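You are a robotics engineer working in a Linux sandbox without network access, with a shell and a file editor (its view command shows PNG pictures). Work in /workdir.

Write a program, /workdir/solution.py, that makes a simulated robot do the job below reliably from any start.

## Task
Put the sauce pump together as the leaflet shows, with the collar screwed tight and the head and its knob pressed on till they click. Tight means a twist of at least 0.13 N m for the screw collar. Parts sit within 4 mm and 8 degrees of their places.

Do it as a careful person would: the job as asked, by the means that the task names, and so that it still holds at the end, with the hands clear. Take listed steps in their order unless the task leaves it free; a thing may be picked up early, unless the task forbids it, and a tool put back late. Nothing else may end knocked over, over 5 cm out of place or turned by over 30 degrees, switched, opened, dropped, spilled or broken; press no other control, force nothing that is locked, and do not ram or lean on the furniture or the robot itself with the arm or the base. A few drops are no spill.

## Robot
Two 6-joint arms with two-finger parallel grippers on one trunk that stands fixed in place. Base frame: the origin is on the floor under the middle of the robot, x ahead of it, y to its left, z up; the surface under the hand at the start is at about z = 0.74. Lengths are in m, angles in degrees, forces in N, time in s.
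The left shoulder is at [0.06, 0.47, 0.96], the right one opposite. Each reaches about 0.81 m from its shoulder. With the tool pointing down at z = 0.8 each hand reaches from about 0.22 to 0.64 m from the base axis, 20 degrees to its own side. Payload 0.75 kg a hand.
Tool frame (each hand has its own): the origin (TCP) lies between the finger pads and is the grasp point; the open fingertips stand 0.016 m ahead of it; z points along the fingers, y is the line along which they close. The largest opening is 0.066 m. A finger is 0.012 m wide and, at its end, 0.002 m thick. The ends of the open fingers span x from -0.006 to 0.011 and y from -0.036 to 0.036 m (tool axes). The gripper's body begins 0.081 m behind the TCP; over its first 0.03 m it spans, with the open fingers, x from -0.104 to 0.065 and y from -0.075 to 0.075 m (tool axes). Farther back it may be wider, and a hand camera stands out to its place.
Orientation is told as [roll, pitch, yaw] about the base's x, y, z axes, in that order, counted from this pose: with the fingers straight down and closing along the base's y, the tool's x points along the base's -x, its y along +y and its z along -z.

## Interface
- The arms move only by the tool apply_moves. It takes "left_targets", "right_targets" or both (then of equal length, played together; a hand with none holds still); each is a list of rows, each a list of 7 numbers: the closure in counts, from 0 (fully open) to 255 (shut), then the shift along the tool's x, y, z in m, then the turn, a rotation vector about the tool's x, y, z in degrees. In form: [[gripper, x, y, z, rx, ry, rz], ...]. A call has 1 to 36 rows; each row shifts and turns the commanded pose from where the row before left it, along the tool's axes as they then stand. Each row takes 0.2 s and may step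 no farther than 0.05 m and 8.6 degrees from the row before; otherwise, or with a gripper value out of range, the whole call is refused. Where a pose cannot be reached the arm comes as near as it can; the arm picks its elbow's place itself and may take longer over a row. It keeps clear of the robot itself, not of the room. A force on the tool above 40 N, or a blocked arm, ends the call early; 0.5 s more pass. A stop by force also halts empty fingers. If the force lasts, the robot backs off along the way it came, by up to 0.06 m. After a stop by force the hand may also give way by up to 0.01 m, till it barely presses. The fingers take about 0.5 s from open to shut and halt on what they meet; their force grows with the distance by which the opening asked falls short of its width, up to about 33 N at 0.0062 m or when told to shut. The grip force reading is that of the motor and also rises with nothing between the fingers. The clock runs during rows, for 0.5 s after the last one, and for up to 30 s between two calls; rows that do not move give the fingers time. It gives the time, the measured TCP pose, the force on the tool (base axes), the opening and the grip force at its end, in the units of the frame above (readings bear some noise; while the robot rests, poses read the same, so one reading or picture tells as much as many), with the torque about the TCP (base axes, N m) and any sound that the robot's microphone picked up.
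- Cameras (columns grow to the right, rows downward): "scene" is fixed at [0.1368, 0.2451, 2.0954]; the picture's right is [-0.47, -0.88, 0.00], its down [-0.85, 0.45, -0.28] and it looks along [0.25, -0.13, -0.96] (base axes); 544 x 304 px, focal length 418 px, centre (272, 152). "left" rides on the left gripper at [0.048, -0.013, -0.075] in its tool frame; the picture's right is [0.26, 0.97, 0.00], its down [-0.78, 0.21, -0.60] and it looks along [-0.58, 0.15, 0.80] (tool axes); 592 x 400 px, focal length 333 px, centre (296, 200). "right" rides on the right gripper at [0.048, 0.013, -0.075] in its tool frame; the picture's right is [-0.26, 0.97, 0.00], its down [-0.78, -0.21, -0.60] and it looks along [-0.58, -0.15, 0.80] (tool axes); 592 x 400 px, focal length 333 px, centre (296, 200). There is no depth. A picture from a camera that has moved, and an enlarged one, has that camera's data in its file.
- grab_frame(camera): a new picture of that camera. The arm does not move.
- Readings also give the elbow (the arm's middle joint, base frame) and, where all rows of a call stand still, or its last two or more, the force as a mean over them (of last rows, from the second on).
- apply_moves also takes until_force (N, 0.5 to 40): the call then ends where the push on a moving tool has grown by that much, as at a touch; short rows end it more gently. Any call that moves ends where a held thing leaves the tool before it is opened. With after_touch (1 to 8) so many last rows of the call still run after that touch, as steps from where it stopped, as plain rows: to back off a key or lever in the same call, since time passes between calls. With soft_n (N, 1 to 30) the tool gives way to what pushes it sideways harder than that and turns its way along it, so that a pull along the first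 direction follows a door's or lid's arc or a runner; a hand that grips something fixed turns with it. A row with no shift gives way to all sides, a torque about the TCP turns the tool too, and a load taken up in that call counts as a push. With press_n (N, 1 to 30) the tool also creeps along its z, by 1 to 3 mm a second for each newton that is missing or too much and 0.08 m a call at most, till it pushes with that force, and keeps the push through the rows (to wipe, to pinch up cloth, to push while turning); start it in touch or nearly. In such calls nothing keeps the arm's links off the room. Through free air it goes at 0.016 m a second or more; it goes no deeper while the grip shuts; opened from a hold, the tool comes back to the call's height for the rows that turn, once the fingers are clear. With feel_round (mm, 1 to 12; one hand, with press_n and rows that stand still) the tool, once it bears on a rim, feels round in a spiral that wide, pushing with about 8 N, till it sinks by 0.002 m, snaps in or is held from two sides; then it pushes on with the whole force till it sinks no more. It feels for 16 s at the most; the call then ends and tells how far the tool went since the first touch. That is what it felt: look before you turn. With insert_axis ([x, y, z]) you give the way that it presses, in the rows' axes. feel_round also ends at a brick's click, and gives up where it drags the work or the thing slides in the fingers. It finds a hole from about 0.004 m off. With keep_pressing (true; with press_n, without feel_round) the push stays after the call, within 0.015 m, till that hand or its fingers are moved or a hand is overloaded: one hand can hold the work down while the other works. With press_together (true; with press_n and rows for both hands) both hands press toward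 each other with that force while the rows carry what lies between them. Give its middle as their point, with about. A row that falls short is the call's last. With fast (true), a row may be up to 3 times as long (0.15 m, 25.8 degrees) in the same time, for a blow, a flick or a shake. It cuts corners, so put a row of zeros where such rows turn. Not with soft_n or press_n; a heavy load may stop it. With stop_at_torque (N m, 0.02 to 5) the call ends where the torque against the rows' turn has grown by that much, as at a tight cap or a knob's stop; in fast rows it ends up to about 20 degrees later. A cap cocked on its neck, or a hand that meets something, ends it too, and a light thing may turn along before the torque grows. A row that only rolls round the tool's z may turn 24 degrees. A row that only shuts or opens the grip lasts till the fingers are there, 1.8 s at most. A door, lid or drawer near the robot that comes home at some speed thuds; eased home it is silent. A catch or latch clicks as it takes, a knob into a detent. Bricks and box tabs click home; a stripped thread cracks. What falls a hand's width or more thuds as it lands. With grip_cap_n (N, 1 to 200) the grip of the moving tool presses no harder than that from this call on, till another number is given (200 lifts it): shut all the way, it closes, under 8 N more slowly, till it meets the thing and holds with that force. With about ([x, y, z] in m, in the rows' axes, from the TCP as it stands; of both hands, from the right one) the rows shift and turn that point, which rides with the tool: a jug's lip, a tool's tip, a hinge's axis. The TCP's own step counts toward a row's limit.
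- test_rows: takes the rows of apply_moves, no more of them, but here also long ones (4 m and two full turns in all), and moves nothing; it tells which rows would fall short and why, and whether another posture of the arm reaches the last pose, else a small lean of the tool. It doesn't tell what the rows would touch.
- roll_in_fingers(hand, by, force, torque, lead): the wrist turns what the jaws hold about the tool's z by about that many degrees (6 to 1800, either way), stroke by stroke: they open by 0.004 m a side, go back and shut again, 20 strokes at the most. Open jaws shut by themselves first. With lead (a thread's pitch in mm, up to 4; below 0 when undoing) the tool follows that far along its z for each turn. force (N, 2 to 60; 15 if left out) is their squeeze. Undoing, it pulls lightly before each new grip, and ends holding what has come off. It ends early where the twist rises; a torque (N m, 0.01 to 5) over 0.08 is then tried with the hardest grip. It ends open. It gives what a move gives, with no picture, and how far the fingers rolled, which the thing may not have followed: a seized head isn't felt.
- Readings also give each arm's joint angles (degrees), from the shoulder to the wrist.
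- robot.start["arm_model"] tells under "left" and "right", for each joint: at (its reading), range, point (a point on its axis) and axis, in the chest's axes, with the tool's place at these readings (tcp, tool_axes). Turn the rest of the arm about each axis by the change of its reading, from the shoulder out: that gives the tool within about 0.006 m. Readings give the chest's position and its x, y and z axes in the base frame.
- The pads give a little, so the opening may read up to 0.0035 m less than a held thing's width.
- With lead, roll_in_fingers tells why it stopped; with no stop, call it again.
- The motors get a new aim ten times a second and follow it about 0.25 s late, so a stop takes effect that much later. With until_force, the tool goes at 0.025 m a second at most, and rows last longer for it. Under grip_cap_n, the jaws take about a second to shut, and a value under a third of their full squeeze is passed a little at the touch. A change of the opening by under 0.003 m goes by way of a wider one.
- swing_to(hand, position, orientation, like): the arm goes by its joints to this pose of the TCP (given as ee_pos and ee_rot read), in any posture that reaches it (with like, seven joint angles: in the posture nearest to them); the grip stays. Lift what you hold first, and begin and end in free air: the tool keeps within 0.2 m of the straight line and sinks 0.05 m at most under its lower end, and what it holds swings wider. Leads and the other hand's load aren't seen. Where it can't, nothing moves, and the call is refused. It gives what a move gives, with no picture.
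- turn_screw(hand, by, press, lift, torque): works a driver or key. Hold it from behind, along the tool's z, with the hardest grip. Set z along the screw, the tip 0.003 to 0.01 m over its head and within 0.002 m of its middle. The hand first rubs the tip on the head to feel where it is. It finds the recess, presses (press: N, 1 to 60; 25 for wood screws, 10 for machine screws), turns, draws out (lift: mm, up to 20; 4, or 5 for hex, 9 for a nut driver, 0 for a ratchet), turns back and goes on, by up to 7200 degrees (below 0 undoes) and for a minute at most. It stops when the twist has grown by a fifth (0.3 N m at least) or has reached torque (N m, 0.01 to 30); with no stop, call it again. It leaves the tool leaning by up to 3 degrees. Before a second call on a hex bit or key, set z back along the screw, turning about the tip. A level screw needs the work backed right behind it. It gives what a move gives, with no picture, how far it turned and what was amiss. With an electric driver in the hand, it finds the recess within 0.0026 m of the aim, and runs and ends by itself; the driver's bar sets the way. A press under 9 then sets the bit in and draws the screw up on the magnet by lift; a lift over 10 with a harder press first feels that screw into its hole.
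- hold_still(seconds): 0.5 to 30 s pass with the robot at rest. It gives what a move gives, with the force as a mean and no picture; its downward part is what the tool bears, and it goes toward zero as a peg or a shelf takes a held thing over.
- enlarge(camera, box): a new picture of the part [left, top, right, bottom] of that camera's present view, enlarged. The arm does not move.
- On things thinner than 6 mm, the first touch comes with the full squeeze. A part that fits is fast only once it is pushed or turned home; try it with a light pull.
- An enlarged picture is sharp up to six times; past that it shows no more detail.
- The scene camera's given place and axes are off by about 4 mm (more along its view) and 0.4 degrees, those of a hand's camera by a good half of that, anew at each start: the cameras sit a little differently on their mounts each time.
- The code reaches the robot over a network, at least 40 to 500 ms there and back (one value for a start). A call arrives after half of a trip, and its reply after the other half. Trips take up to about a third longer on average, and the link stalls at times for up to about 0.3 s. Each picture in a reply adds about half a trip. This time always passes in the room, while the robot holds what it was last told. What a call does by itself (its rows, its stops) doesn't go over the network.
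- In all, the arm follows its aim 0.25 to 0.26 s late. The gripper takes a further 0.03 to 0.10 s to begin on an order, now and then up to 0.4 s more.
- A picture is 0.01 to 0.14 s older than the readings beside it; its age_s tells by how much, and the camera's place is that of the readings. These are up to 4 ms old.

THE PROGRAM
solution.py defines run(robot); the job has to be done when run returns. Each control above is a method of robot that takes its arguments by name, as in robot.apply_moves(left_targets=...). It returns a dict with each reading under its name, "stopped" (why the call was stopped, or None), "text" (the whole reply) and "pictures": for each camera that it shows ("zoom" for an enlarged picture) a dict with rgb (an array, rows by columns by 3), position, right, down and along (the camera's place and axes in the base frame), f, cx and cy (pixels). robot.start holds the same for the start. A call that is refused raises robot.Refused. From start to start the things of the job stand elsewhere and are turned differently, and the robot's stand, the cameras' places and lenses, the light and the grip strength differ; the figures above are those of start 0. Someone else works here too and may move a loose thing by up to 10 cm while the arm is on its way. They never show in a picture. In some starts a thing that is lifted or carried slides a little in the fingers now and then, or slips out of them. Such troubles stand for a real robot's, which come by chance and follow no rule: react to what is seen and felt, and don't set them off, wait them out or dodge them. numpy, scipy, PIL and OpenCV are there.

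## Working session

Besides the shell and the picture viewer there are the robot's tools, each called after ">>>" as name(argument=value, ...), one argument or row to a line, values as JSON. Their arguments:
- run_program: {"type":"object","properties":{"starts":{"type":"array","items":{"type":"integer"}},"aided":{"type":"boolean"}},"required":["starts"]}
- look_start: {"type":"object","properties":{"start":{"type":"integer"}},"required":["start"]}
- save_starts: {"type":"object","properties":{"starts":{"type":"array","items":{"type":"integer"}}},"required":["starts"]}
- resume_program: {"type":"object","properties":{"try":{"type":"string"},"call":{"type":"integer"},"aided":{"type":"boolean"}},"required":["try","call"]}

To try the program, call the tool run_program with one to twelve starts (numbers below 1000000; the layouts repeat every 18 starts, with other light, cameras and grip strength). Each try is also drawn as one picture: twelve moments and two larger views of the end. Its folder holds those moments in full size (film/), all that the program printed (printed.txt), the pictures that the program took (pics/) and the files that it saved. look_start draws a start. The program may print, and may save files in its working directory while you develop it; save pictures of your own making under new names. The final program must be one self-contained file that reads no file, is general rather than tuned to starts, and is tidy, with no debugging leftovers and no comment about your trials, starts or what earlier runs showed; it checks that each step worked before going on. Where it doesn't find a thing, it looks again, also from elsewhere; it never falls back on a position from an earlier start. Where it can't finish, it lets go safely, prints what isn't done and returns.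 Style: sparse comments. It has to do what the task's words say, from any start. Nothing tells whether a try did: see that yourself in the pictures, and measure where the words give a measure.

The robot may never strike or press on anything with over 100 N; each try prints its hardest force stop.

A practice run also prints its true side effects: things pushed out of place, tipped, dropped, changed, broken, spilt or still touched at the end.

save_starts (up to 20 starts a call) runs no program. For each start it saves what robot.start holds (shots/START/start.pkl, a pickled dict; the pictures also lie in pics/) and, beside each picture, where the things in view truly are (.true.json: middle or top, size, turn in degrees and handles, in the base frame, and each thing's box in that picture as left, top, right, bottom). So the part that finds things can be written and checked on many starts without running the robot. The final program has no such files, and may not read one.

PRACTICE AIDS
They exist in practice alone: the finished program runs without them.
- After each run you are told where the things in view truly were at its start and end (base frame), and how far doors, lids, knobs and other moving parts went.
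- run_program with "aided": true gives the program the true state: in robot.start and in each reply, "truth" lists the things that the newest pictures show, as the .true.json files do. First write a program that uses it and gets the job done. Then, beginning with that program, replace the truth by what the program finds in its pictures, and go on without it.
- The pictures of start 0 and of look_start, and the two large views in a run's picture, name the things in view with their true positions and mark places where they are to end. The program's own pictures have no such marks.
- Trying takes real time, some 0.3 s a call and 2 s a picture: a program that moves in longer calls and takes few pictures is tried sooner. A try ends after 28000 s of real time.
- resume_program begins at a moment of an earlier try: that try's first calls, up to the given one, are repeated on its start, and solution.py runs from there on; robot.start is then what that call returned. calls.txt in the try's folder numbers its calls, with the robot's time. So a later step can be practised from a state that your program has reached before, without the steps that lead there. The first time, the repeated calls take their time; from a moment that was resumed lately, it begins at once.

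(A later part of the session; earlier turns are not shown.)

View /workdir/runs/034_start7/film.png

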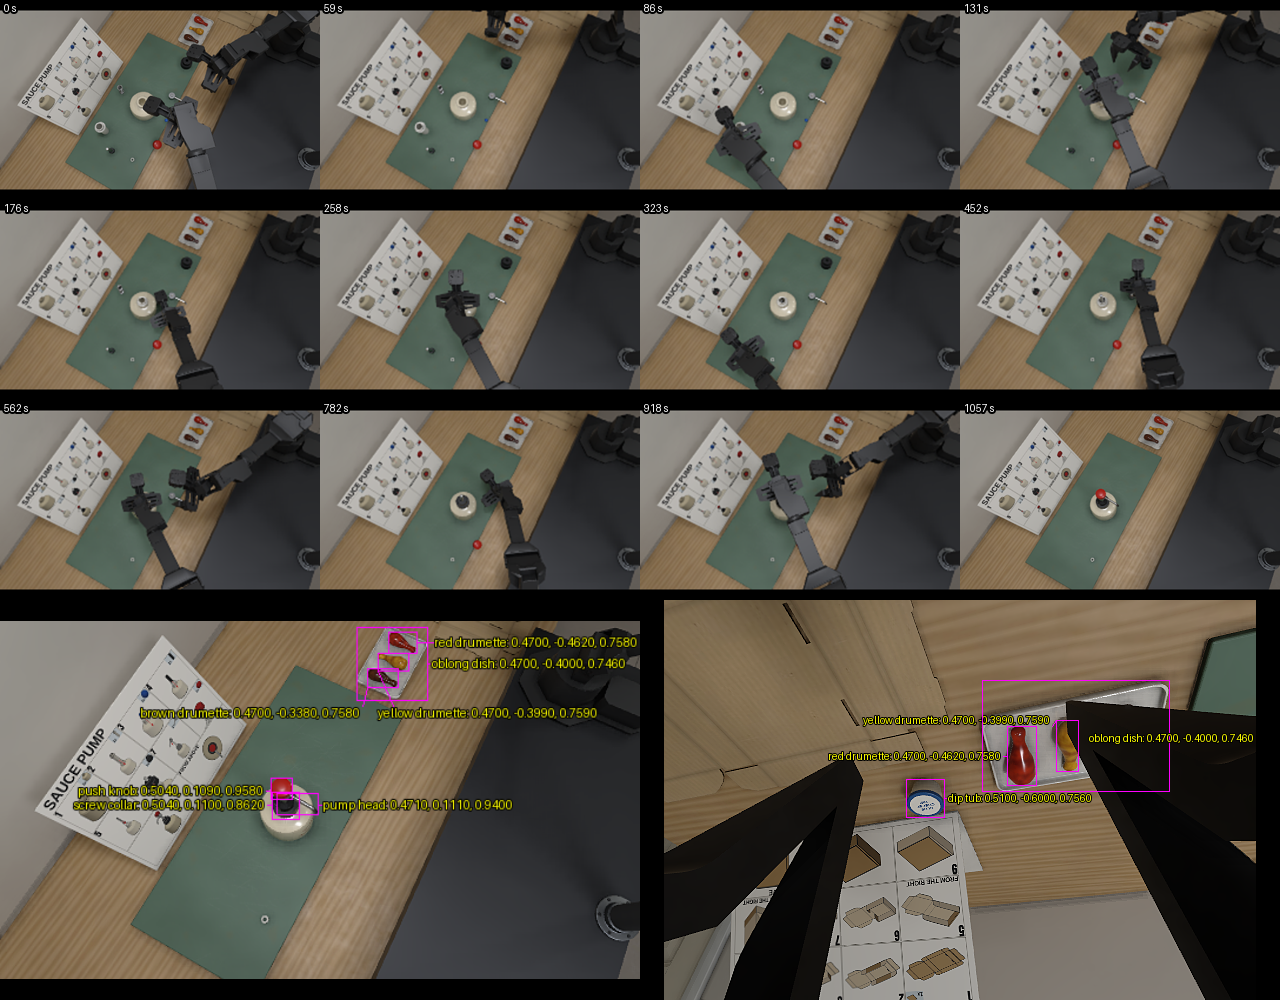

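```bash
cd /workdir && wc -l src/*.py && cat src/g_job.py | sed -n 1,420p
```

```text
  358 src/a_core.py
  145 src/b_vision.py
  274 src/c_shapes.py
   79 src/d_calib.py
   25 src/dbg.py
  160 src/e_find.py
  175 src/f_plan.py
  719 src/g_job.py
   76 src/zdebug.py
 2011 total


# ---------------------------------------------------------------- the job

PARK = np.array([0.0, -42, 135, 0, 75, 0])
ORDER = ("barrel", "ball", "spring", "plunger", "collar", "head", "knob")
INSIDE = ("ball", "spring")
CLICKING = ("head", "knob")
# Height over the crock's foot at which a part comes to rest.
HOME = {"barrel": 0.016, "ball": 0.022, "spring": 0.028, "plunger": 0.088, "collar": 0.099, "head": 0.172, "knob": 0.198}
TIGHT = 0.091
LINE_UP = 0.0055
DETOURS = sorted(product((0, 7, 14, 28), (0, 0.05, 0.12), (0, 0.05, 0.12)), key=lambda k: k[0] + 200 * (k[1] + k[2]))


class Job:
    def __init__(self, robot):
        self.robot = robot
        self.arms = [Arm(robot, "left"), Arm(robot, "right")]
        self.table = self.planner = self.things = None
        self.watcher, self.posts = self.arms[0], []
        self.offered = {}

    # ---- getting about

    def other(self, arm):
        return self.arms[arm is self.arms[0]]

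    def room(self, arm, hands=()):
        other = self.other(arm)
        return Room(self.table, [*self.things.values()] + ([other.carried()] if other.held else []), [other.hand(), *hands])

    def travel(self, arm, q):
        """Goes to the joints q by the lowest path that keeps clear."""
        if not allowed(q):
            raise Trouble("the %s arm does not reach" % arm.name)
        room, best = self.room(arm), NO_WAY
        for detour in DETOURS:
            path = arm.sweep(q, *detour)
            hands = [Hand(arm.side, *arm.pose(k), arm.gap) for k in path]
            clear, P = np.array([room.clearance(hand, arm.held) for hand in hands]), np.array([hand.p for hand in hands])
            need = np.minimum(clear[0] + 0.3 * norm(P - P[0]), clear[-1] + 0.3 * norm(P - P[-1])).clip(max=0.035)
            best = min(best, ((need - clear).max(), path), key=first)
            if best[0] < 0.008:
                break
        self.lack = best[0]
        stop = arm.follow([*best[1][1:], q])
        self.other(arm).read(arm.reply)
        arm.must(stop)

    def park(self, arm):
        if arm.aim is None or self.table is None:
            arm.swing(PARK)
        elif abs(arm.q - PARK).max() > 4:
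            self.travel(arm, PARK)

    def outlooks(self, arm, scene, points, hiding, fars, tilts, turns, hands=()):
        """Postures whose picture takes in the scene and shows the points, the best first: cost, joints, line of sight."""
        room, found, target = self.room(arm, hands), [], (scene.min(0) + scene.max(0)) / 2
        for far, tilt, turn in product(fars, tilts, turns):
            q = arm.viewpoint(target, far, tilt, turn, 0.45)
            if q is not None and room.clearance(Hand(arm.side, *arm.pose(q), OPENING)) > 0.035:
                eye = arm.camera(q)[0]
                shown = unhidden(points, eye, hiding)
                for hand in (self.other(arm).hand(), *hands):
                    shown &= ~hand.hides(points, eye, 0.002)
                cost = 0.2 * posture_cost(q) + 8 - 5 * shown.mean() - 3 * arm.covers(q, scene).mean()
                found.append((cost + 6 * abs(far - fars[0]) + abs(tilt - tilts[0]) / 40 + abs(turn - turns[0]) / 200,
                              q, target - eye))
        if not found:
            raise Trouble("the %s arm finds no place to look from" % arm.name)
        return sorted(found, key=first)

    # ---- looking round

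    def overview(self):
        """The fixed camera's picture, with the work area pieced together from enlargements."""
        for arm in self.arms:
            self.park(arm)
        whole = self.robot.grab_frame(camera="scene")["pictures"]["scene"]
        gain = colour_gain(whole["rgb"])
        if self.table is None:
            board = None if gain is None else find_board(View(whole, gain))
            if board is None:
                raise Trouble("the board is not in sight")
            self.table = Table(board)
            self.things, self.planner = self.table.things, Planner(self.table, self.arms)
        size = np.array(whole["rgb"].shape[1::-1])
        tile = size // 4
        area = np.array(list(product(np.linspace(-0.27, 0.17, 12), np.linspace(-0.42, 0.4, 20), (0.74, 0.8))))
        u = np.clip(View(whole, 1).project(area + np.append(self.table.board[:2], 0)), 0, size - 1)
        low = u.min(0).astype(int)
        rgb = cv2.resize(whole["rgb"], None, fx=4, fy=4)
        for x, y in np.minimum(low + np.unique((u - low) // tile, axis=0).astype(int) * tile, size - tile).tolist():
            area = [x, y, x + int(tile[0]), y + int(tile[1])]
            zoom = self.robot.enlarge(camera="scene", box=area)["pictures"]["zoom"]["rgb"]
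            rgb[4 * y:4 * area[3], 4 * x:4 * area[2]] = cv2.resize(zoom, (4 * tile).tolist())
        view = View(dict(whole, rgb=rgb, **{k: 4 * whole[k] for k in ("f", "cx", "cy")}), 1 if gain is None else gain)
        true_up(view, self.table.board)
        return view

    def survey(self):
        """Finds the crock and all loose parts from above."""
        view, table = self.overview(), self.table
        table.find_bare(view)
        lost = []
        for name in ("crock", "knob", "ball", "collar", "barrel", "plunger", "head", "spring"):
            if name in table.stack[1:] or any(arm.held and arm.held.name == name for arm in self.arms):
                continue
            if name in self.things and table.confirm([view], [self.things[name]])[0] > 0.5:
                table.blank(view, self.things[name])
            else:
                lost.append(name)
        for name in lost:
            for seated in table.stack[1:]:
                if seated in self.things:
                    table.blank(view, self.things[seated])
            merit, thing = table.search(view, name, table.spots())
            if merit > 0.4:
                table.note(thing)
                table.blank(view, thing)
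        if "crock" not in self.things:
            raise Trouble("the crock is not in sight")

    def hunt(self, name):
        """Looks for a part with the hands' cameras, all over the table."""
        for arm in self.arms:
            self.park(self.other(arm))
            for x, y in ((-0.2, 0.3), (0.06, 0.3), (0.08, 0.08), (-0.18, 0.08)):
                spot = np.append(self.table.board[:2] + [x, y * arm.side], BOARD_Z)[None]
                self.travel(arm, self.outlooks(arm, spot, spot, [], (0.4, 0.33), (0, -10, 10, 20), (0, -25, 25))[0][1])
                merit, thing = self.table.search(arm.look(), name, spot + grid(0.16, 0.08, np.eye(3)[:2]))
                if merit > 0.5:
                    return self.table.note(thing)
        raise Trouble("the %s is nowhere to be seen" % name)

    def calibrate(self, arm):
        """Shows the arm's camera the board and the crock from several sides."""
        board, crock, views = np.append(self.table.board[:2], BOARD_Z), self.things["crock"], []
        self.park(self.other(arm))
        arm.grip = 0
        for target, far, tilt, turn in ((board + [-0.12, 0.3 * arm.side, 0], 0.33, 0, -10),
                                        (board + [0.12, 0.28 * arm.side, 0], 0.35, 15, 10),
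                                        (crock.middle, 0.32, 25, -45), (crock.middle, 0.27, 30, -10),
                                        (crock.middle, 0.32, 25, 40), (crock.middle, 0.45, 20, 5)):
            postures = [arm.viewpoint(target, far, tilt + more, turn) for more in range(0, 33, 8)]
            postures = [q for q in postures if q is not None and arm.pose(q)[0][2] > 0.92]
            if postures:
                self.travel(arm, postures[0])
                views.append(arm.look())
                if len(views) == 2:
                    arm.fingers(0.02, 3)
                    narrow = arm.look()
                    arm.grip = 0
        misses = calibrate(arm, views, self.table.board, crock), find_fingers(arm, [views[1], narrow])
        arm.read(arm.reply)
        self.misses = misses
        if max(misses) > 1.5:
            raise Trouble("the %s arm could not be calibrated" % arm.name)
        return views

    def sight(self, arm, name, earlier=()):
        """Updates a loose part's pose from a new picture. Returns the pictures that show it there."""
        table, thing = self.table, self.things[name]
        view = arm.look(thing.middle, 0.06 + 2 * thing.shape.size)
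        if earlier:
            view.doubt = np.zeros(6)
        merit, found = table.confirm([view], [thing] + table.leanings(table.best_shift(view, thing, 0.012, 0.002)[1]))
        if merit < 0.4:
            view, earlier = arm.look(), ()
            merit, found = table.search(view, name, thing.middle + grid(0.08, 0.08, np.eye(3)[:2]))
            if merit < 0.4:
                table.mistaken.append((name, self.things.pop(name).middle))
                raise Trouble("the %s is not where it was" % name)
        elif earlier and norm(found.middle - thing.middle) < 0.008:
            merit, found = table.confirm([*earlier, view], [thing] + table.leanings(found))
        else:
            earlier = ()
        self.things[name], self.merit = found, merit
        return [*earlier, view]

    # ---- picking up

    def pick(self, name):
        """Takes the part up. Returns the arm and the pose to set it down in, or None if it can go to its seat."""
        if name not in self.things:
            self.hunt(name)
        looker, views = None, ()
        for _ in range(7):
            arm, held, R, goal = self.planner.plan(self.things[name])
            self.park(self.other(arm))
            before, room = self.things[name], self.planner.room(name)
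            if looker is not arm:
                looker, arm.grip = arm, 0
                points = before.at(before.shape.cloud[::5])
                self.travel(arm, self.outlooks(arm, points, points, self.table.others(name), (0.26, 0.32),
                                               (8, 0, 16, 26, 36), (-12, 12, -36, 36))[0][1])
                views = self.sight(arm, name)
                continue
            arm.grip = closure(open_gap(name))
            self.travel(arm, arm.solve(room.tool_for(before, held, R)[0] - 0.05 * R[:, 2] + 0.01 * UP, R))
            views = self.sight(arm, name, views[-1:])
            thing = self.things[name]
            if norm(thing.middle - before.middle) < 0.006 and thing.turn_from(before) < 6:
                self.planner.failed.append((name, arm, R))
                self.grasp(arm, thing, room.tool_for(thing, held, R)[0], R)
                self.planner.failed.pop()
                return arm, goal
        raise Trouble("the %s does not stay put" % name)

    def grasp(self, arm, thing, p, R):
        arm.line(p + 0.012 * UP, R)
        arm.stroke(p, R)
        arm.settle(p, tol=0.001)
        arm.fingers(0, 4, grip_cap_n=200)
        if not -0.0038 < arm.gap - GRIPS[thing.name][2] < 0.002:
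            raise Trouble("the fingers closed to %.0f mm on the %s" % (1000 * arm.gap, thing.name))
        arm.carry(self.things.pop(thing.name))
        point, axis = arm.held.at(GRIPS[thing.name][0] * UP), arm.held.axis
        arm.held = arm.held.moved([0, -point[1], 0], rot(np.cross(axis, unit(axis * [1, 0, 1]))), point)
        self.lift(arm)

    def lift(self, arm):
        """Raises the hand till what it holds is free."""
        rise = 0.05
        if arm.held and norm((arm.carried().p - self.things["crock"].p)[:2]) < 0.04:
            top = max(thing.top[2] for name, thing in self.things.items() if name in self.table.stack)
            rise = max(top + HOVER - arm.carried().p[2], 0.005)
        arm.line(arm.p + rise * UP, step=0.008)

    # ---- setting down

    def scene(self, thing):
        """What to take in of the pump and a part over or on it."""
        return np.r_[thing.at(thing.shape.corners[::7]), self.things["crock"].top + around(0.04, -0.026, np.arange(6))]

    def watch(self, thing, q):
        if abs(q - self.watcher.q).max() > 4:
            self.travel(self.watcher, q)
        scene = self.scene(thing)
        middle = (scene.min(0) + scene.max(0)) / 2
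        view = self.watcher.look(middle, 2.1 * norm(scene - middle).max())
        view.hands.append(self.other(self.watcher).hand())
        return view

    def watch_twice(self, thing):
        return [self.watch(thing, q) for q in sorted(self.posts, key=lambda q: abs(q - self.watcher.q).max())]

    def watch_posts(self, thing, points):
        self.watcher.grip = 0
        return self.outlooks(self.watcher, self.scene(thing), points, [], (0.25, 0.3, 0.36, 0.42), (28, 20, 12, 36),
                             (0, -15, 15, -30, 30, -45, 45))

    def find_crock(self, views, others=()):
        known = self.things["crock"]
        shifted = self.table.best_shift(views[0], known, 0.024, 0.002)[1]
        built = [self.things[n] for n in self.table.stack[1:] if n in self.things]
        finds = [fit(views, [(crock, crock.top, [2, 2, 0.3, 0.1, 0.1, 0])],
                     [*others] + [thing.moved(crock.p - known.p) for thing in built], (0.004, 0.002, 0.001))
                 for crock in (known, shifted)]
        (crock,), (share,) = max(finds, key=lambda find: find[1][0])
        self.crock_share = share
        if share < 0.35:
            raise Trouble("the crock is not where it was")
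        self.table.note(crock)

    def find_in_hand(self, arm, views):
        """Finds the held part, which may have slid or turned between the fingers."""
        name = arm.held.name
        thing, pivot = arm.carried(), arm.carried().at(GRIPS[name][0] * UP)
        shifts, guesses = grid(0.014, 0.002, arm.R.T[::2]), []
        for turn in range(-30, 31, 5) if name != "ball" else (0,):
            turned = thing.moved(0, rot(arm.R[:, 1] * np.radians(turn)), pivot)
            score = sum(scan(view, turned, shifts) for view in views) - 3 * norm(shifts) - abs(turn) / 500
            guesses.append((score.max(), turned.moved(shifts[score.argmax()])))
        guesses = [guess for _, guess in sorted(guesses, key=first, reverse=True)[:4]]
        kept, slid = (self.table.confirm(views, poses, [3, 3, 3, 3, 3, 3 * (name == "head")]) for poses in ([thing], guesses))
        merit, found = slid if slid[0] > 1.06 * kept[0] else kept
        self.merit = kept[0], slid[0]
        if merit < 0.25:
            raise Trouble("the %s does not show in the fingers" % name)
        arm.carry(found)

    def measure(self, arm, views):
        """Fits the held part and what it goes on to the watcher's pictures and one from the hand that holds it."""
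        views = views + [arm.look()]
        self.find_in_hand(arm, views)
        held, crock, target = arm.carried(), self.things["crock"], self.things[SEATS[arm.held.name][0]]
        loose = [(held, held.middle, [2, 2, 2, 2, 2, 2 * (held.name == "head")]), (crock, crock.top, [0.5, 0.5, 0.2, 0.1, 0.1, 0])]
        if target is not crock:
            lean = 0.3 if target.name == "barrel" else 1
            loose.append((target, target.top, [1, 1, 0.7, lean, lean, 2 * (target.name == "head")]))
        rest = [self.things[n] for n in self.table.stack[1:] if n in self.things and n != target.name]
        (held, *fixed), self.shares = fit(views, loose, rest)
        arm.carry(held)
        self.things.update({thing.name: thing for thing in fixed})

    def install(self, arm):
        """Lines the held part up over its seat, watched by the other hand, lowers it and lets go."""
        name, self.watcher = arm.held.name, self.other(arm)
        mouth, R = self.things[SEATS[name][0]].top, self.planner.seating(arm, arm.held, self.planner.room(name))[2]
        self.travel(arm, arm.solve(mouth + (HOVER + 0.02) * UP - R @ arm.held.p, R))
        self.offered.setdefault(name, 0)
        arm.line(mouth + HOVER * UP - R @ arm.held.p, R)
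        arm.rest()
        load = arm.carried()
        points = np.r_[load.at(load.shape.cloud[load.shape.cloud[:, 2] < 0.015][::2]), mouth + around(0.012, 0, np.arange(40))]
        posts = self.watch_posts(load, points)
        pair = min(product(posts[:50], repeat=2), key=lambda k: k[0][0] + k[1][0] - min(angle(k[0][2], k[1][2]), 55) / 25)
        self.posts, self.pair = [q for _, q, _ in pair], pair
        views = self.watch_twice(load)
        self.find_crock(views, [load])
        self.measure(arm, views)
        for _ in range(3):
            R = self.line_up(arm, R)
            if name == "ball" or self.enter(arm):
                self.lower(arm, R)
                return self.let_go(arm)
            arm.line(arm.p + 0.014 * UP)
        raise Trouble("the %s does not go in" % name)

    def line_up(self, arm, R):
        """Brings the part upright to just over the mouth. Returns the tool's axes that hold it so."""
        name = arm.held.name
        tol = {"ball": 0.002, "collar": 0.0012}.get(name, 0.0005)
        for k in range(6):
            mouth, load = self.things[SEATS[name][0]].top, arm.carried()
            aim = mouth - arm.drift(mouth, LINE_UP)
            if name != "ball":
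                R = frame(R @ arm.held.axis).T @ R
            miss = load.p - aim
            level = abs(miss[2]) < 0.003 and (name == "ball" or angle(load.axis, UP) < 2)
            if k == 0:
                arm.line(aim + 0.008 * UP - R @ arm.held.p, R)
            if k == 0 or not level or norm(miss[:2]) > 0.004:
                arm.stroke(aim, R, arm.held.p)
            arm.settle(aim, arm.held.p, tol)
            if k and level and norm(miss[:2]) < tol + 0.001:
                break
            self.measure(arm, self.watch_twice(arm.carried()))
        return R

    def enter(self, arm):
        """Dips the part into the mouth. Returns whether it went in."""
        name, arm.sounds = arm.held.name, ""
        level = self.things[SEATS[name][0]].top[2] - (0.003 if name in CLICKING else 0.007)
        for _ in range(3):
            arm.dip(arm.carried().p[2] - level + 0.003)
            if arm.carried().p[2] < level:
                return True
        return False

    def lower(self, arm, R):
        """Takes the part down to its seat, with no more force than it needs."""
        name = arm.held.name
        mouth, seat = self.things[SEATS[name][0]].top, self.planner.seat(name).p
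        if name == "ball":
            return
        if name == "collar":
            return self.lower_collar(arm, R)
        if name != "barrel":
            seat[:2] = mouth[:2]
        if name in CLICKING:
            for force in (0, 2, 4, 7, 10, 14, 18):
                if "snap" not in arm.sounds:
                    seat[2] = np.clip(arm.carried().p[2] - 0.001, seat[2] - 0.004, seat[2])
                    arm.line(seat - R @ arm.held.p, R, 0.005, force=-force * UP)
            if "snap" not in arm.sounds:
                raise Trouble("the %s does not click" % name)
            return
        for force in (0, 2, 4, 7):
            if arm.carried().p[2] - seat[2] > (0.0015 if name == "barrel" else 0.004):
                arm.line(seat - 0.001 * UP - R @ arm.held.p, R, 0.005, force=-force * UP)
        if arm.carried().p[2] - seat[2] > 0.009:
            raise Trouble("the %s is stuck above its seat" % name)

    def lower_collar(self, arm, R):
        """The collar fits the neck closely, so it is lined up once more just above it."""
        for _ in range(3):
            R = frame(R @ arm.held.axis).T @ R
            arm.line(self.planner.seat("collar").p + 0.019 * UP - R @ arm.held.p, R, 0.005)
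            self.measure(arm, self.watch_twice(arm.carried()))
            neck = self.things["crock"].top
            arm.settle(neck - arm.drift(neck, 0.008), arm.held.p)
            for _ in range(2):
                arm.dip(arm.carried().p[2] - self.planner.seat("collar").p[2] + 0.001)
                if arm.carried().p[2] - self.planner.seat("collar").p[2] < 0.0025:
                    return

    def let_go(self, arm):
        thing = arm.carried()
        arm.rest()
        arm.fingers(open_gap(thing.name), 3)
        arm.held, self.things[thing.name] = None, thing
        self.back_off(arm)

    def back_off(self, arm):
        arm.line(arm.p + 0.03 * UP - 0.015 * arm.R[:, 2])
        arm.line(arm.p + 0.02 * UP - 0.05 * arm.R[:, 2], step=0.025)

    def peer(self):
        """A picture straight down the barrel."""
        mouth, best = self.things["barrel"].top, NO_WAY
        rim = mouth + around(0.016, 0, np.arange(6))
        for arm in self.arms:
            room = self.room(arm)
            for turn, tilt, roll in product(range(-45, 46, 15), range(20, 61, 5), range(90, 271, 15)):
                R = tilted(arm.facing(mouth) + turn, tilt) @ spin(2, roll)
                p = mouth + 0.15 * UP - R @ arm.mount_p
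                q = arm.solve(p, R)
                cost = posture_cost(q) + (arm is self.watcher)
                if cost < best[0] and arm.covers(q, rim).all() and room.clearance(Hand(arm.side, p, R, OPENING)) > 0.03:
                    best = cost, arm, q
        _, arm, q = best
        if arm is None:
            raise Trouble("no hand can look into the barrel")
        arm.grip = 0
        self.travel(arm, q)
        return arm.look(mouth, 0.05)
```

```bash
cd /workdir && sed -n 420,720p src/g_job.py
```

```text
    def inside(self, name):
        """Whether the ball's colour or the spring's bright top turn shows down the barrel."""
        view, barrel = self.peer(), self.things["barrel"]
        barrel = self.table.confirm([view], [barrel], [2, 2, 0.3, 0.1, 0.1, 0])[1]
        thing = Thing(name, barrel.p + (HOME[name] - HOME["barrel"]) * UP)
        if name == "ball":
            self.merit = scan(view, thing, grid(0.002, 0.001, np.eye(3)[:2])).max()
            return self.merit > 0.3
        radii, level = np.linspace(-0.003, 0.003, 13)[:, None], view.rgb.mean(2)
        ring, lip = (np.median(view.at(level, view.project(top + around(r + radii, 0, np.arange(40)))).max(0))
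                     for top, r in ((thing.top, 0.0101), (barrel.top, 0.0147)))
        self.merit = ring / lip
        return ring > 0.85 * lip

    def seated(self, name):
        """Looks for a part on the pump, from another side each time. Returns whether it sits in its place."""
        seat = Thing(name, self.things["crock"].p + HOME[name] * UP, spin(2, self.planner.front))
        guesses = [self.things.pop(name)] if name in self.things else []
        posts = self.watch_posts(seat, seat.at(seat.shape.cloud[::4]))
        side = 0.01 if self.offered[name] % 2 else -0.03
        view = self.watch(seat, min(posts, key=lambda k: k[0] + side * min(abs(k[1] - self.watcher.q).max(), 50))[1])
        self.find_crock([view], [seat])
        seat.p = self.things["crock"].p + HOME[name] * UP
        if guesses:
            seat.R = frame(guesses[0].axis).T @ guesses[0].R
        guesses += [seat.moved(k * 0.003 * UP) for k in range(-2, 7)]
        if name == "collar":
            guesses += [Thing(name, seat.p + 0.005 * UP, frame(UP + around(0.12, 0, k))) for k in range(6)]
        self.merit, thing = self.table.confirm([view], guesses, [0.7, 0.7, 3, 1, 1, 8 * (name == "head")])
        if self.merit < 0.3:
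            return False
        self.things[name], self.high = thing, thing.p[2] - seat.p[2]
        return self.high < 0.003

    def inspect(self, name):
        """Whether a part that has left the fingers over the pump is in its place."""
        if name in self.things and norm((self.things[name].p - self.things["crock"].p)[:2]) > 0.04:
            return False
        for _ in range(2):
            self.offered[name] += 1
            if name in INSIDE:
                self.things.pop(name, None)
            if self.inside(name) if name in INSIDE else self.seated(name):
                return True
        if name not in self.things:
            self.survey()
        return False

    def set_down(self, arm, goal):
        name = arm.held.name
        cost, _, R = self.planner.room(name).handle(arm, arm.held, alike(goal))
        if cost == np.inf:
            raise Trouble("the %s can't be set down as it is held" % name)
        self.travel(arm, arm.solve(goal.p + 0.04 * UP - R @ arm.held.p, R))
        self.find_in_hand(arm, [arm.look()])
        if name != "ball":
            R = frame(R @ arm.held.axis).T @ R
        arm.line(goal.p + 0.012 * UP - R @ arm.held.p, R)
        arm.stroke(goal.p + 0.004 * UP, R, arm.held.p)
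        arm.dip(arm.carried().p[2] - goal.p[2] + 0.0015)
        self.let_go(arm)
        self.things[name] = Thing(name, np.append(self.things[name].p[:2], goal.p[2]), goal.R)

    # ---- screwing

    def wrench_path(self, arm, middle, tilt, azimuths):
        return [arm.solve(middle - GRIPS["collar"][1] * R[:, 2], R) for R in (tilted(a, tilt) for a in azimuths)]

    def widest_turn(self):
        """The arm, the lean and the range of headings with which the collar can be turned farthest in one stroke."""
        room, middle, best = self.planner.room("collar"), self.things["collar"].at(GRIPS["collar"][0] * UP), NO_WAY
        for arm, tilt in product(self.arms, range(30, 56, 5)):
            azimuths = arm.facing(middle) + np.arange(60, -61, -3)
            costs = np.array([[posture_cost(q) for q in self.wrench_path(arm, middle + dz * UP, tilt, azimuths)]
                              for dz in (-0.012, 0.015)]).max(0)
            for k in np.nonzero(costs < np.inf)[0]:
                costs[k] += max(1 - room.clearance(Hand(arm.side, middle - 0.01 * UP, tilted(azimuths[k], tilt), OPENING))
                                / 0.008, 0) * 20
            for i, n in product(range(len(costs)), range(8, 30)):
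                if i + n < len(costs):
                    best = min(best, (costs[i:i + n + 1].max() / 3 + 90 / n, arm, (tilt, azimuths[i], azimuths[i + n])), key=first)
        if best[0] == np.inf:
            raise Trouble("no arm can turn the collar")
        return best[1], *best[2]

    def twist(self, arm, middle, tilt, start, end):
        """Turns the gripped collar from one heading to another. Returns whether it balked."""
        path = self.wrench_path(arm, middle - 0.0005 * UP, tilt, np.linspace(start, end, int((start - end) / 2.6) + 2)[1:])
        stop = arm.play(arm.lead(path, -4 * UP), stop_at_torque=0.2)
        if stop and "torque" not in stop:
            arm.must(stop)
        self.twisted(arm, stop)
        return bool(stop)

    def tighten(self, arm, middle, tilt, end):
        """A stroke in short steps. Returns whether the crock has begun to turn along, which takes about 0.3 N m."""
        before, balks = self.lettering(self.other(arm)), 0
        for _ in range(16):
            now = heading(arm.R[:, 2])
            if now - end < 4:
                break
            balks = balks + 1 if self.twist(arm, middle, tilt, now, max(now - 10, end)) else 0
            after = self.lettering(self.other(arm))
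            overlap = [(before & np.roll(after, k, 1)).sum() / (before.sum() + 50) for k in range(60)]
            self.ms += " [%.1f %.2f]" % (np.argmax(overlap) / 2, max(overlap))
            if max(overlap) > 0.3 and np.argmax(overlap) / 2 > 2.2 or balks > 3:
                return True
        return False

    def twisted(self, *args):
        pass

    def screw(self):
        """Turns the collar down stroke by stroke till it is tight, while the other hand watches the crock."""
        arm, tilt, start, end = self.widest_turn()
        arm.grip, R, point = 0, tilted(start, tilt), GRIPS["collar"][0] * UP
        middle, back = self.things["collar"].at(point), np.linspace((start + end) / 2, start, 8)
        hands = [Hand(arm.side, middle, tilted(azimuth, tilt), OPENING) for azimuth in np.linspace(start, end, 5)]
        self.face_crock(self.other(arm), 25 * arm.side, hands)
        S = tilted(back[0], tilt)
        self.travel(arm, arm.solve(middle + 0.04 * UP - 0.03 * S[:, 2], S))
        for _ in range(int(1300 / (start - end))):
            path = arm.straight(middle + 0.015 * UP - GRIPS["collar"][1] * arm.R[:, 2], arm.R, 0.008)
            path += self.wrench_path(arm, middle + 0.015 * UP, tilt, back)
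            arm.must(arm.follow(path + path[-1:]))
            middle, high = self.find_collar(arm)
            arm.line(middle - GRIPS["collar"][1] * R[:, 2], R, 0.005)
            arm.fingers(0, 2, grip_cap_n=6 if high > 0.0015 else 16)
            if abs(arm.gap - 0.056) > 0.004:
                raise Trouble("the fingers closed to %.0f mm on the collar" % (1000 * arm.gap))
            if high > 0.0015:
                self.twist(arm, middle, tilt, start, end)
            tight = high <= 0.0015 and self.tighten(arm, middle, tilt, end)
            self.stroked(arm, self.merit, high)
            arm.rest()
            arm.fingers(OPENING, 2)
            if tight:
                return self.back_off(arm)
            back = np.linspace(heading(arm.R[:, 2]), start, int((start - end) / 7) + 2)
        raise Trouble("the collar does not tighten")

    def find_collar(self, arm):
        """The collar's grip point as the hand over it sees it, and how far it has still to go down."""
        view, collar, point = arm.look(), self.things["collar"], GRIPS["collar"][0] * UP
        view.doubt = np.zeros(6)
        guesses = [Thing("collar", collar.p + dz * UP) for dz in (0, -0.003, -0.006)]
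        self.merit, found = self.table.confirm([view], guesses, [2, 2, 1.5, 2, 2, 0])
        if self.merit < 0.3:
            raise Trouble("the collar is not where it was")
        self.table.note(self.things["crock"].moved((found.at(point) - collar.at(point)) * [1, 1, 0]))
        self.things["collar"] = Thing("collar", found.at(point) - point)
        return found.at(point), found.p[2] - self.things["crock"].p[2] - TIGHT

    def stroked(self, *args):
        pass

    # ---- the spout

    def lettering(self, arm):
        """Where the hand's camera shows ink on the crock's wall, by height and by half degree of heading."""
        view = arm.look(self.things["crock"].middle - 0.01 * UP, 0.17)
        view.hands.append(self.other(arm).hand())
        self.find_crock([view])
        foot, (turn, z) = self.things["crock"].p, np.meshgrid(np.arange(0, 360, 0.5), np.arange(0.016, 0.058, 0.001))
        r, g, _ = cv2.split(view.at(view.rgb, view.project(foot + around(0.06, z, np.radians(turn)))) + 1)
        plain = [cv2.morphologyEx(channel, cv2.MORPH_CLOSE, np.ones((1, 15), np.uint8)) for channel in (r, g)]
        return (g < 0.88 * plain[1]) & (r / plain[0] > 1.03 * g / plain[1]) & (abs(wrap(turn - heading(view.p - foot))) < 58)

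    def face_crock(self, arm, bearing, hands=()):
        """Takes a hand to the front of the pump, so far off to one side."""
        crock = self.things["crock"]
        self.park(self.other(arm))
        arm.grip = 0
        label = crock.p + around(0.061, 0.035, np.radians(self.planner.front + np.arange(-35, 36, 5)))
        scene = np.r_[label, crock.top + around(0.07, 0.1, np.arange(6))]
        spots = self.outlooks(arm, scene, label, [], (0.3, 0.36), (22, 12, 32), range(45, -20, -10), hands)
        self.travel(arm, min(spots, key=lambda k: k[0] + abs(wrap(heading(-k[2]) - self.planner.front - bearing)) / 15)[1])

    def find_front(self):
        """The crock's front is the middle of its lettering."""
        for bearing in (0, -20, 20):
            self.face_crock(self.arms[0], bearing)
            ink = np.nonzero(self.lettering(self.arms[0]))[1] / 2
            self.ends = ends = np.percentile(ink, [0.5, 99.5]) if len(ink) > 200 else (0, 0)
            if 56 < ends[1] - ends[0] < 70:
                self.planner.front = np.mean(ends)
                return
        raise Trouble("the crock's label does not show")

    def spout_error(self):
        views, way = [], heading(self.things["head"].R[:, 0])
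        for bearing in (30, 0):
            self.face_crock(self.arms[0], bearing)
            views.append(self.arms[0].look(self.things["crock"].top, 0.26))
            self.find_crock(views[-1:])
        for span in (45, 180):
            turned = [Thing("head", self.things["crock"].p + HOME["head"] * UP, spin(2, way + yaw)) for yaw in range(-span, span, 3)]
            merit, found = self.table.confirm(views, turned, [0.7, 0.7, 1, 0.5, 0.5, 3])
            if merit > 0.5:
                break
        if merit < 0.35:
            raise Trouble("the head does not show")
        self.things["head"], self.merit = found, merit
        return wrap(self.planner.front - heading(found.R[:, 0]))

    def aim_spout(self):
        """Swings the spout to the front by closing the fingers on it where it should be."""
        for k in range(6):
            error, head = self.spout_error(), self.things["head"]
            if abs(error) < 2.5 + 0.5 * k:
                return
            way = heading(head.R[:, 0]) + np.clip(error, -24, 24)
            point = head.p + around(0.052, 0.021, np.radians(way))
            arm, R = min(((arm, tilted(way + 180, tilt)) for arm in self.arms for tilt in range(20, 50, 5)),
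                         key=lambda k: sum(posture_cost(k[0].solve(point + dz * UP, k[1])) for dz in (0, 0.06)))
            self.park(self.other(arm))
            p = point - 0.008 * R[:, 2]
            self.travel(arm, arm.solve(p + 0.05 * UP, R))
            arm.line(p + 0.012 * UP, R)
            arm.stroke(p, R)
            arm.settle(p, tol=0.001)
            for gap in (0.05, 0.035, 0.022, 0.01):
                arm.fingers(gap, 1)
            arm.fingers(0.04, 2)
            self.back_off(arm)
        raise Trouble("the spout does not stay at the front")

    # ---- the whole

    def withdraw(self):
        """Gets both hands clear after a step has failed, keeping hold of a part that is still in the fingers."""
        for arm in self.arms:
            if arm.held and abs(arm.gap - GRIPS[arm.held.name][2]) > 0.007:
                arm.held = None
            if arm.aim is not None and self.table and abs(arm.q - PARK).max() > 4:
                if not arm.held and arm.grip:
                    arm.fingers(min(arm.gap + 0.02, OPENING), 3)
                if arm.held or self.room(arm).clearance(arm.hand()) < 0.03 or arm.p[2] < 0.8:
                    self.lift(arm)

    def persist(self, step, *args, tries=4):
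        for k in range(tries):
            try:
                if k:
                    self.withdraw()
                    self.survey()
                return step(*args)
            except (Trouble, self.robot.Refused) as trouble:
                print("trouble:", trouble)
                if k == tries - 1:
                    raise

    def prepare(self):
        if "crock" not in (self.things or {}):
            self.survey()
        for arm in self.arms:
            if not arm.errors.any():
                self.calibrate(arm)

    def fit_part(self, name):
        for _ in range(6):
            holder = next((arm for arm in self.arms if arm.held), None)
            if not holder and name in self.offered and self.inspect(name):
                return self.table.stack.append(name)
            arm, goal = (holder, None) if holder else self.pick(name)
            goal = goal or self.planner.onward(arm)
            if goal:
                self.set_down(arm, goal)
            else:
                self.install(arm)
        raise Trouble("the %s does not stay in its place" % name)

    def assemble(self):
        self.persist(self.prepare)
        for name in ORDER:
            self.persist(self.fit_part, name)
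            if name == "collar":
                self.persist(self.screw)
                self.persist(self.find_front)
        self.persist(self.aim_spout)

    def clear_away(self):
        """Sets down what is still held and parks both hands."""
        self.withdraw()
        for arm in self.arms:
            if arm.held:
                self.park(self.other(arm))
                self.set_down(arm, self.planner.wayside(arm))
        for arm in self.arms:
            self.park(arm)


def run(robot):
    job = Job(robot)
    for step in (job.assemble, job.clear_away):
        try:
            step()
        except (Trouble, robot.Refused) as trouble:
            print("not done:", trouble)
```

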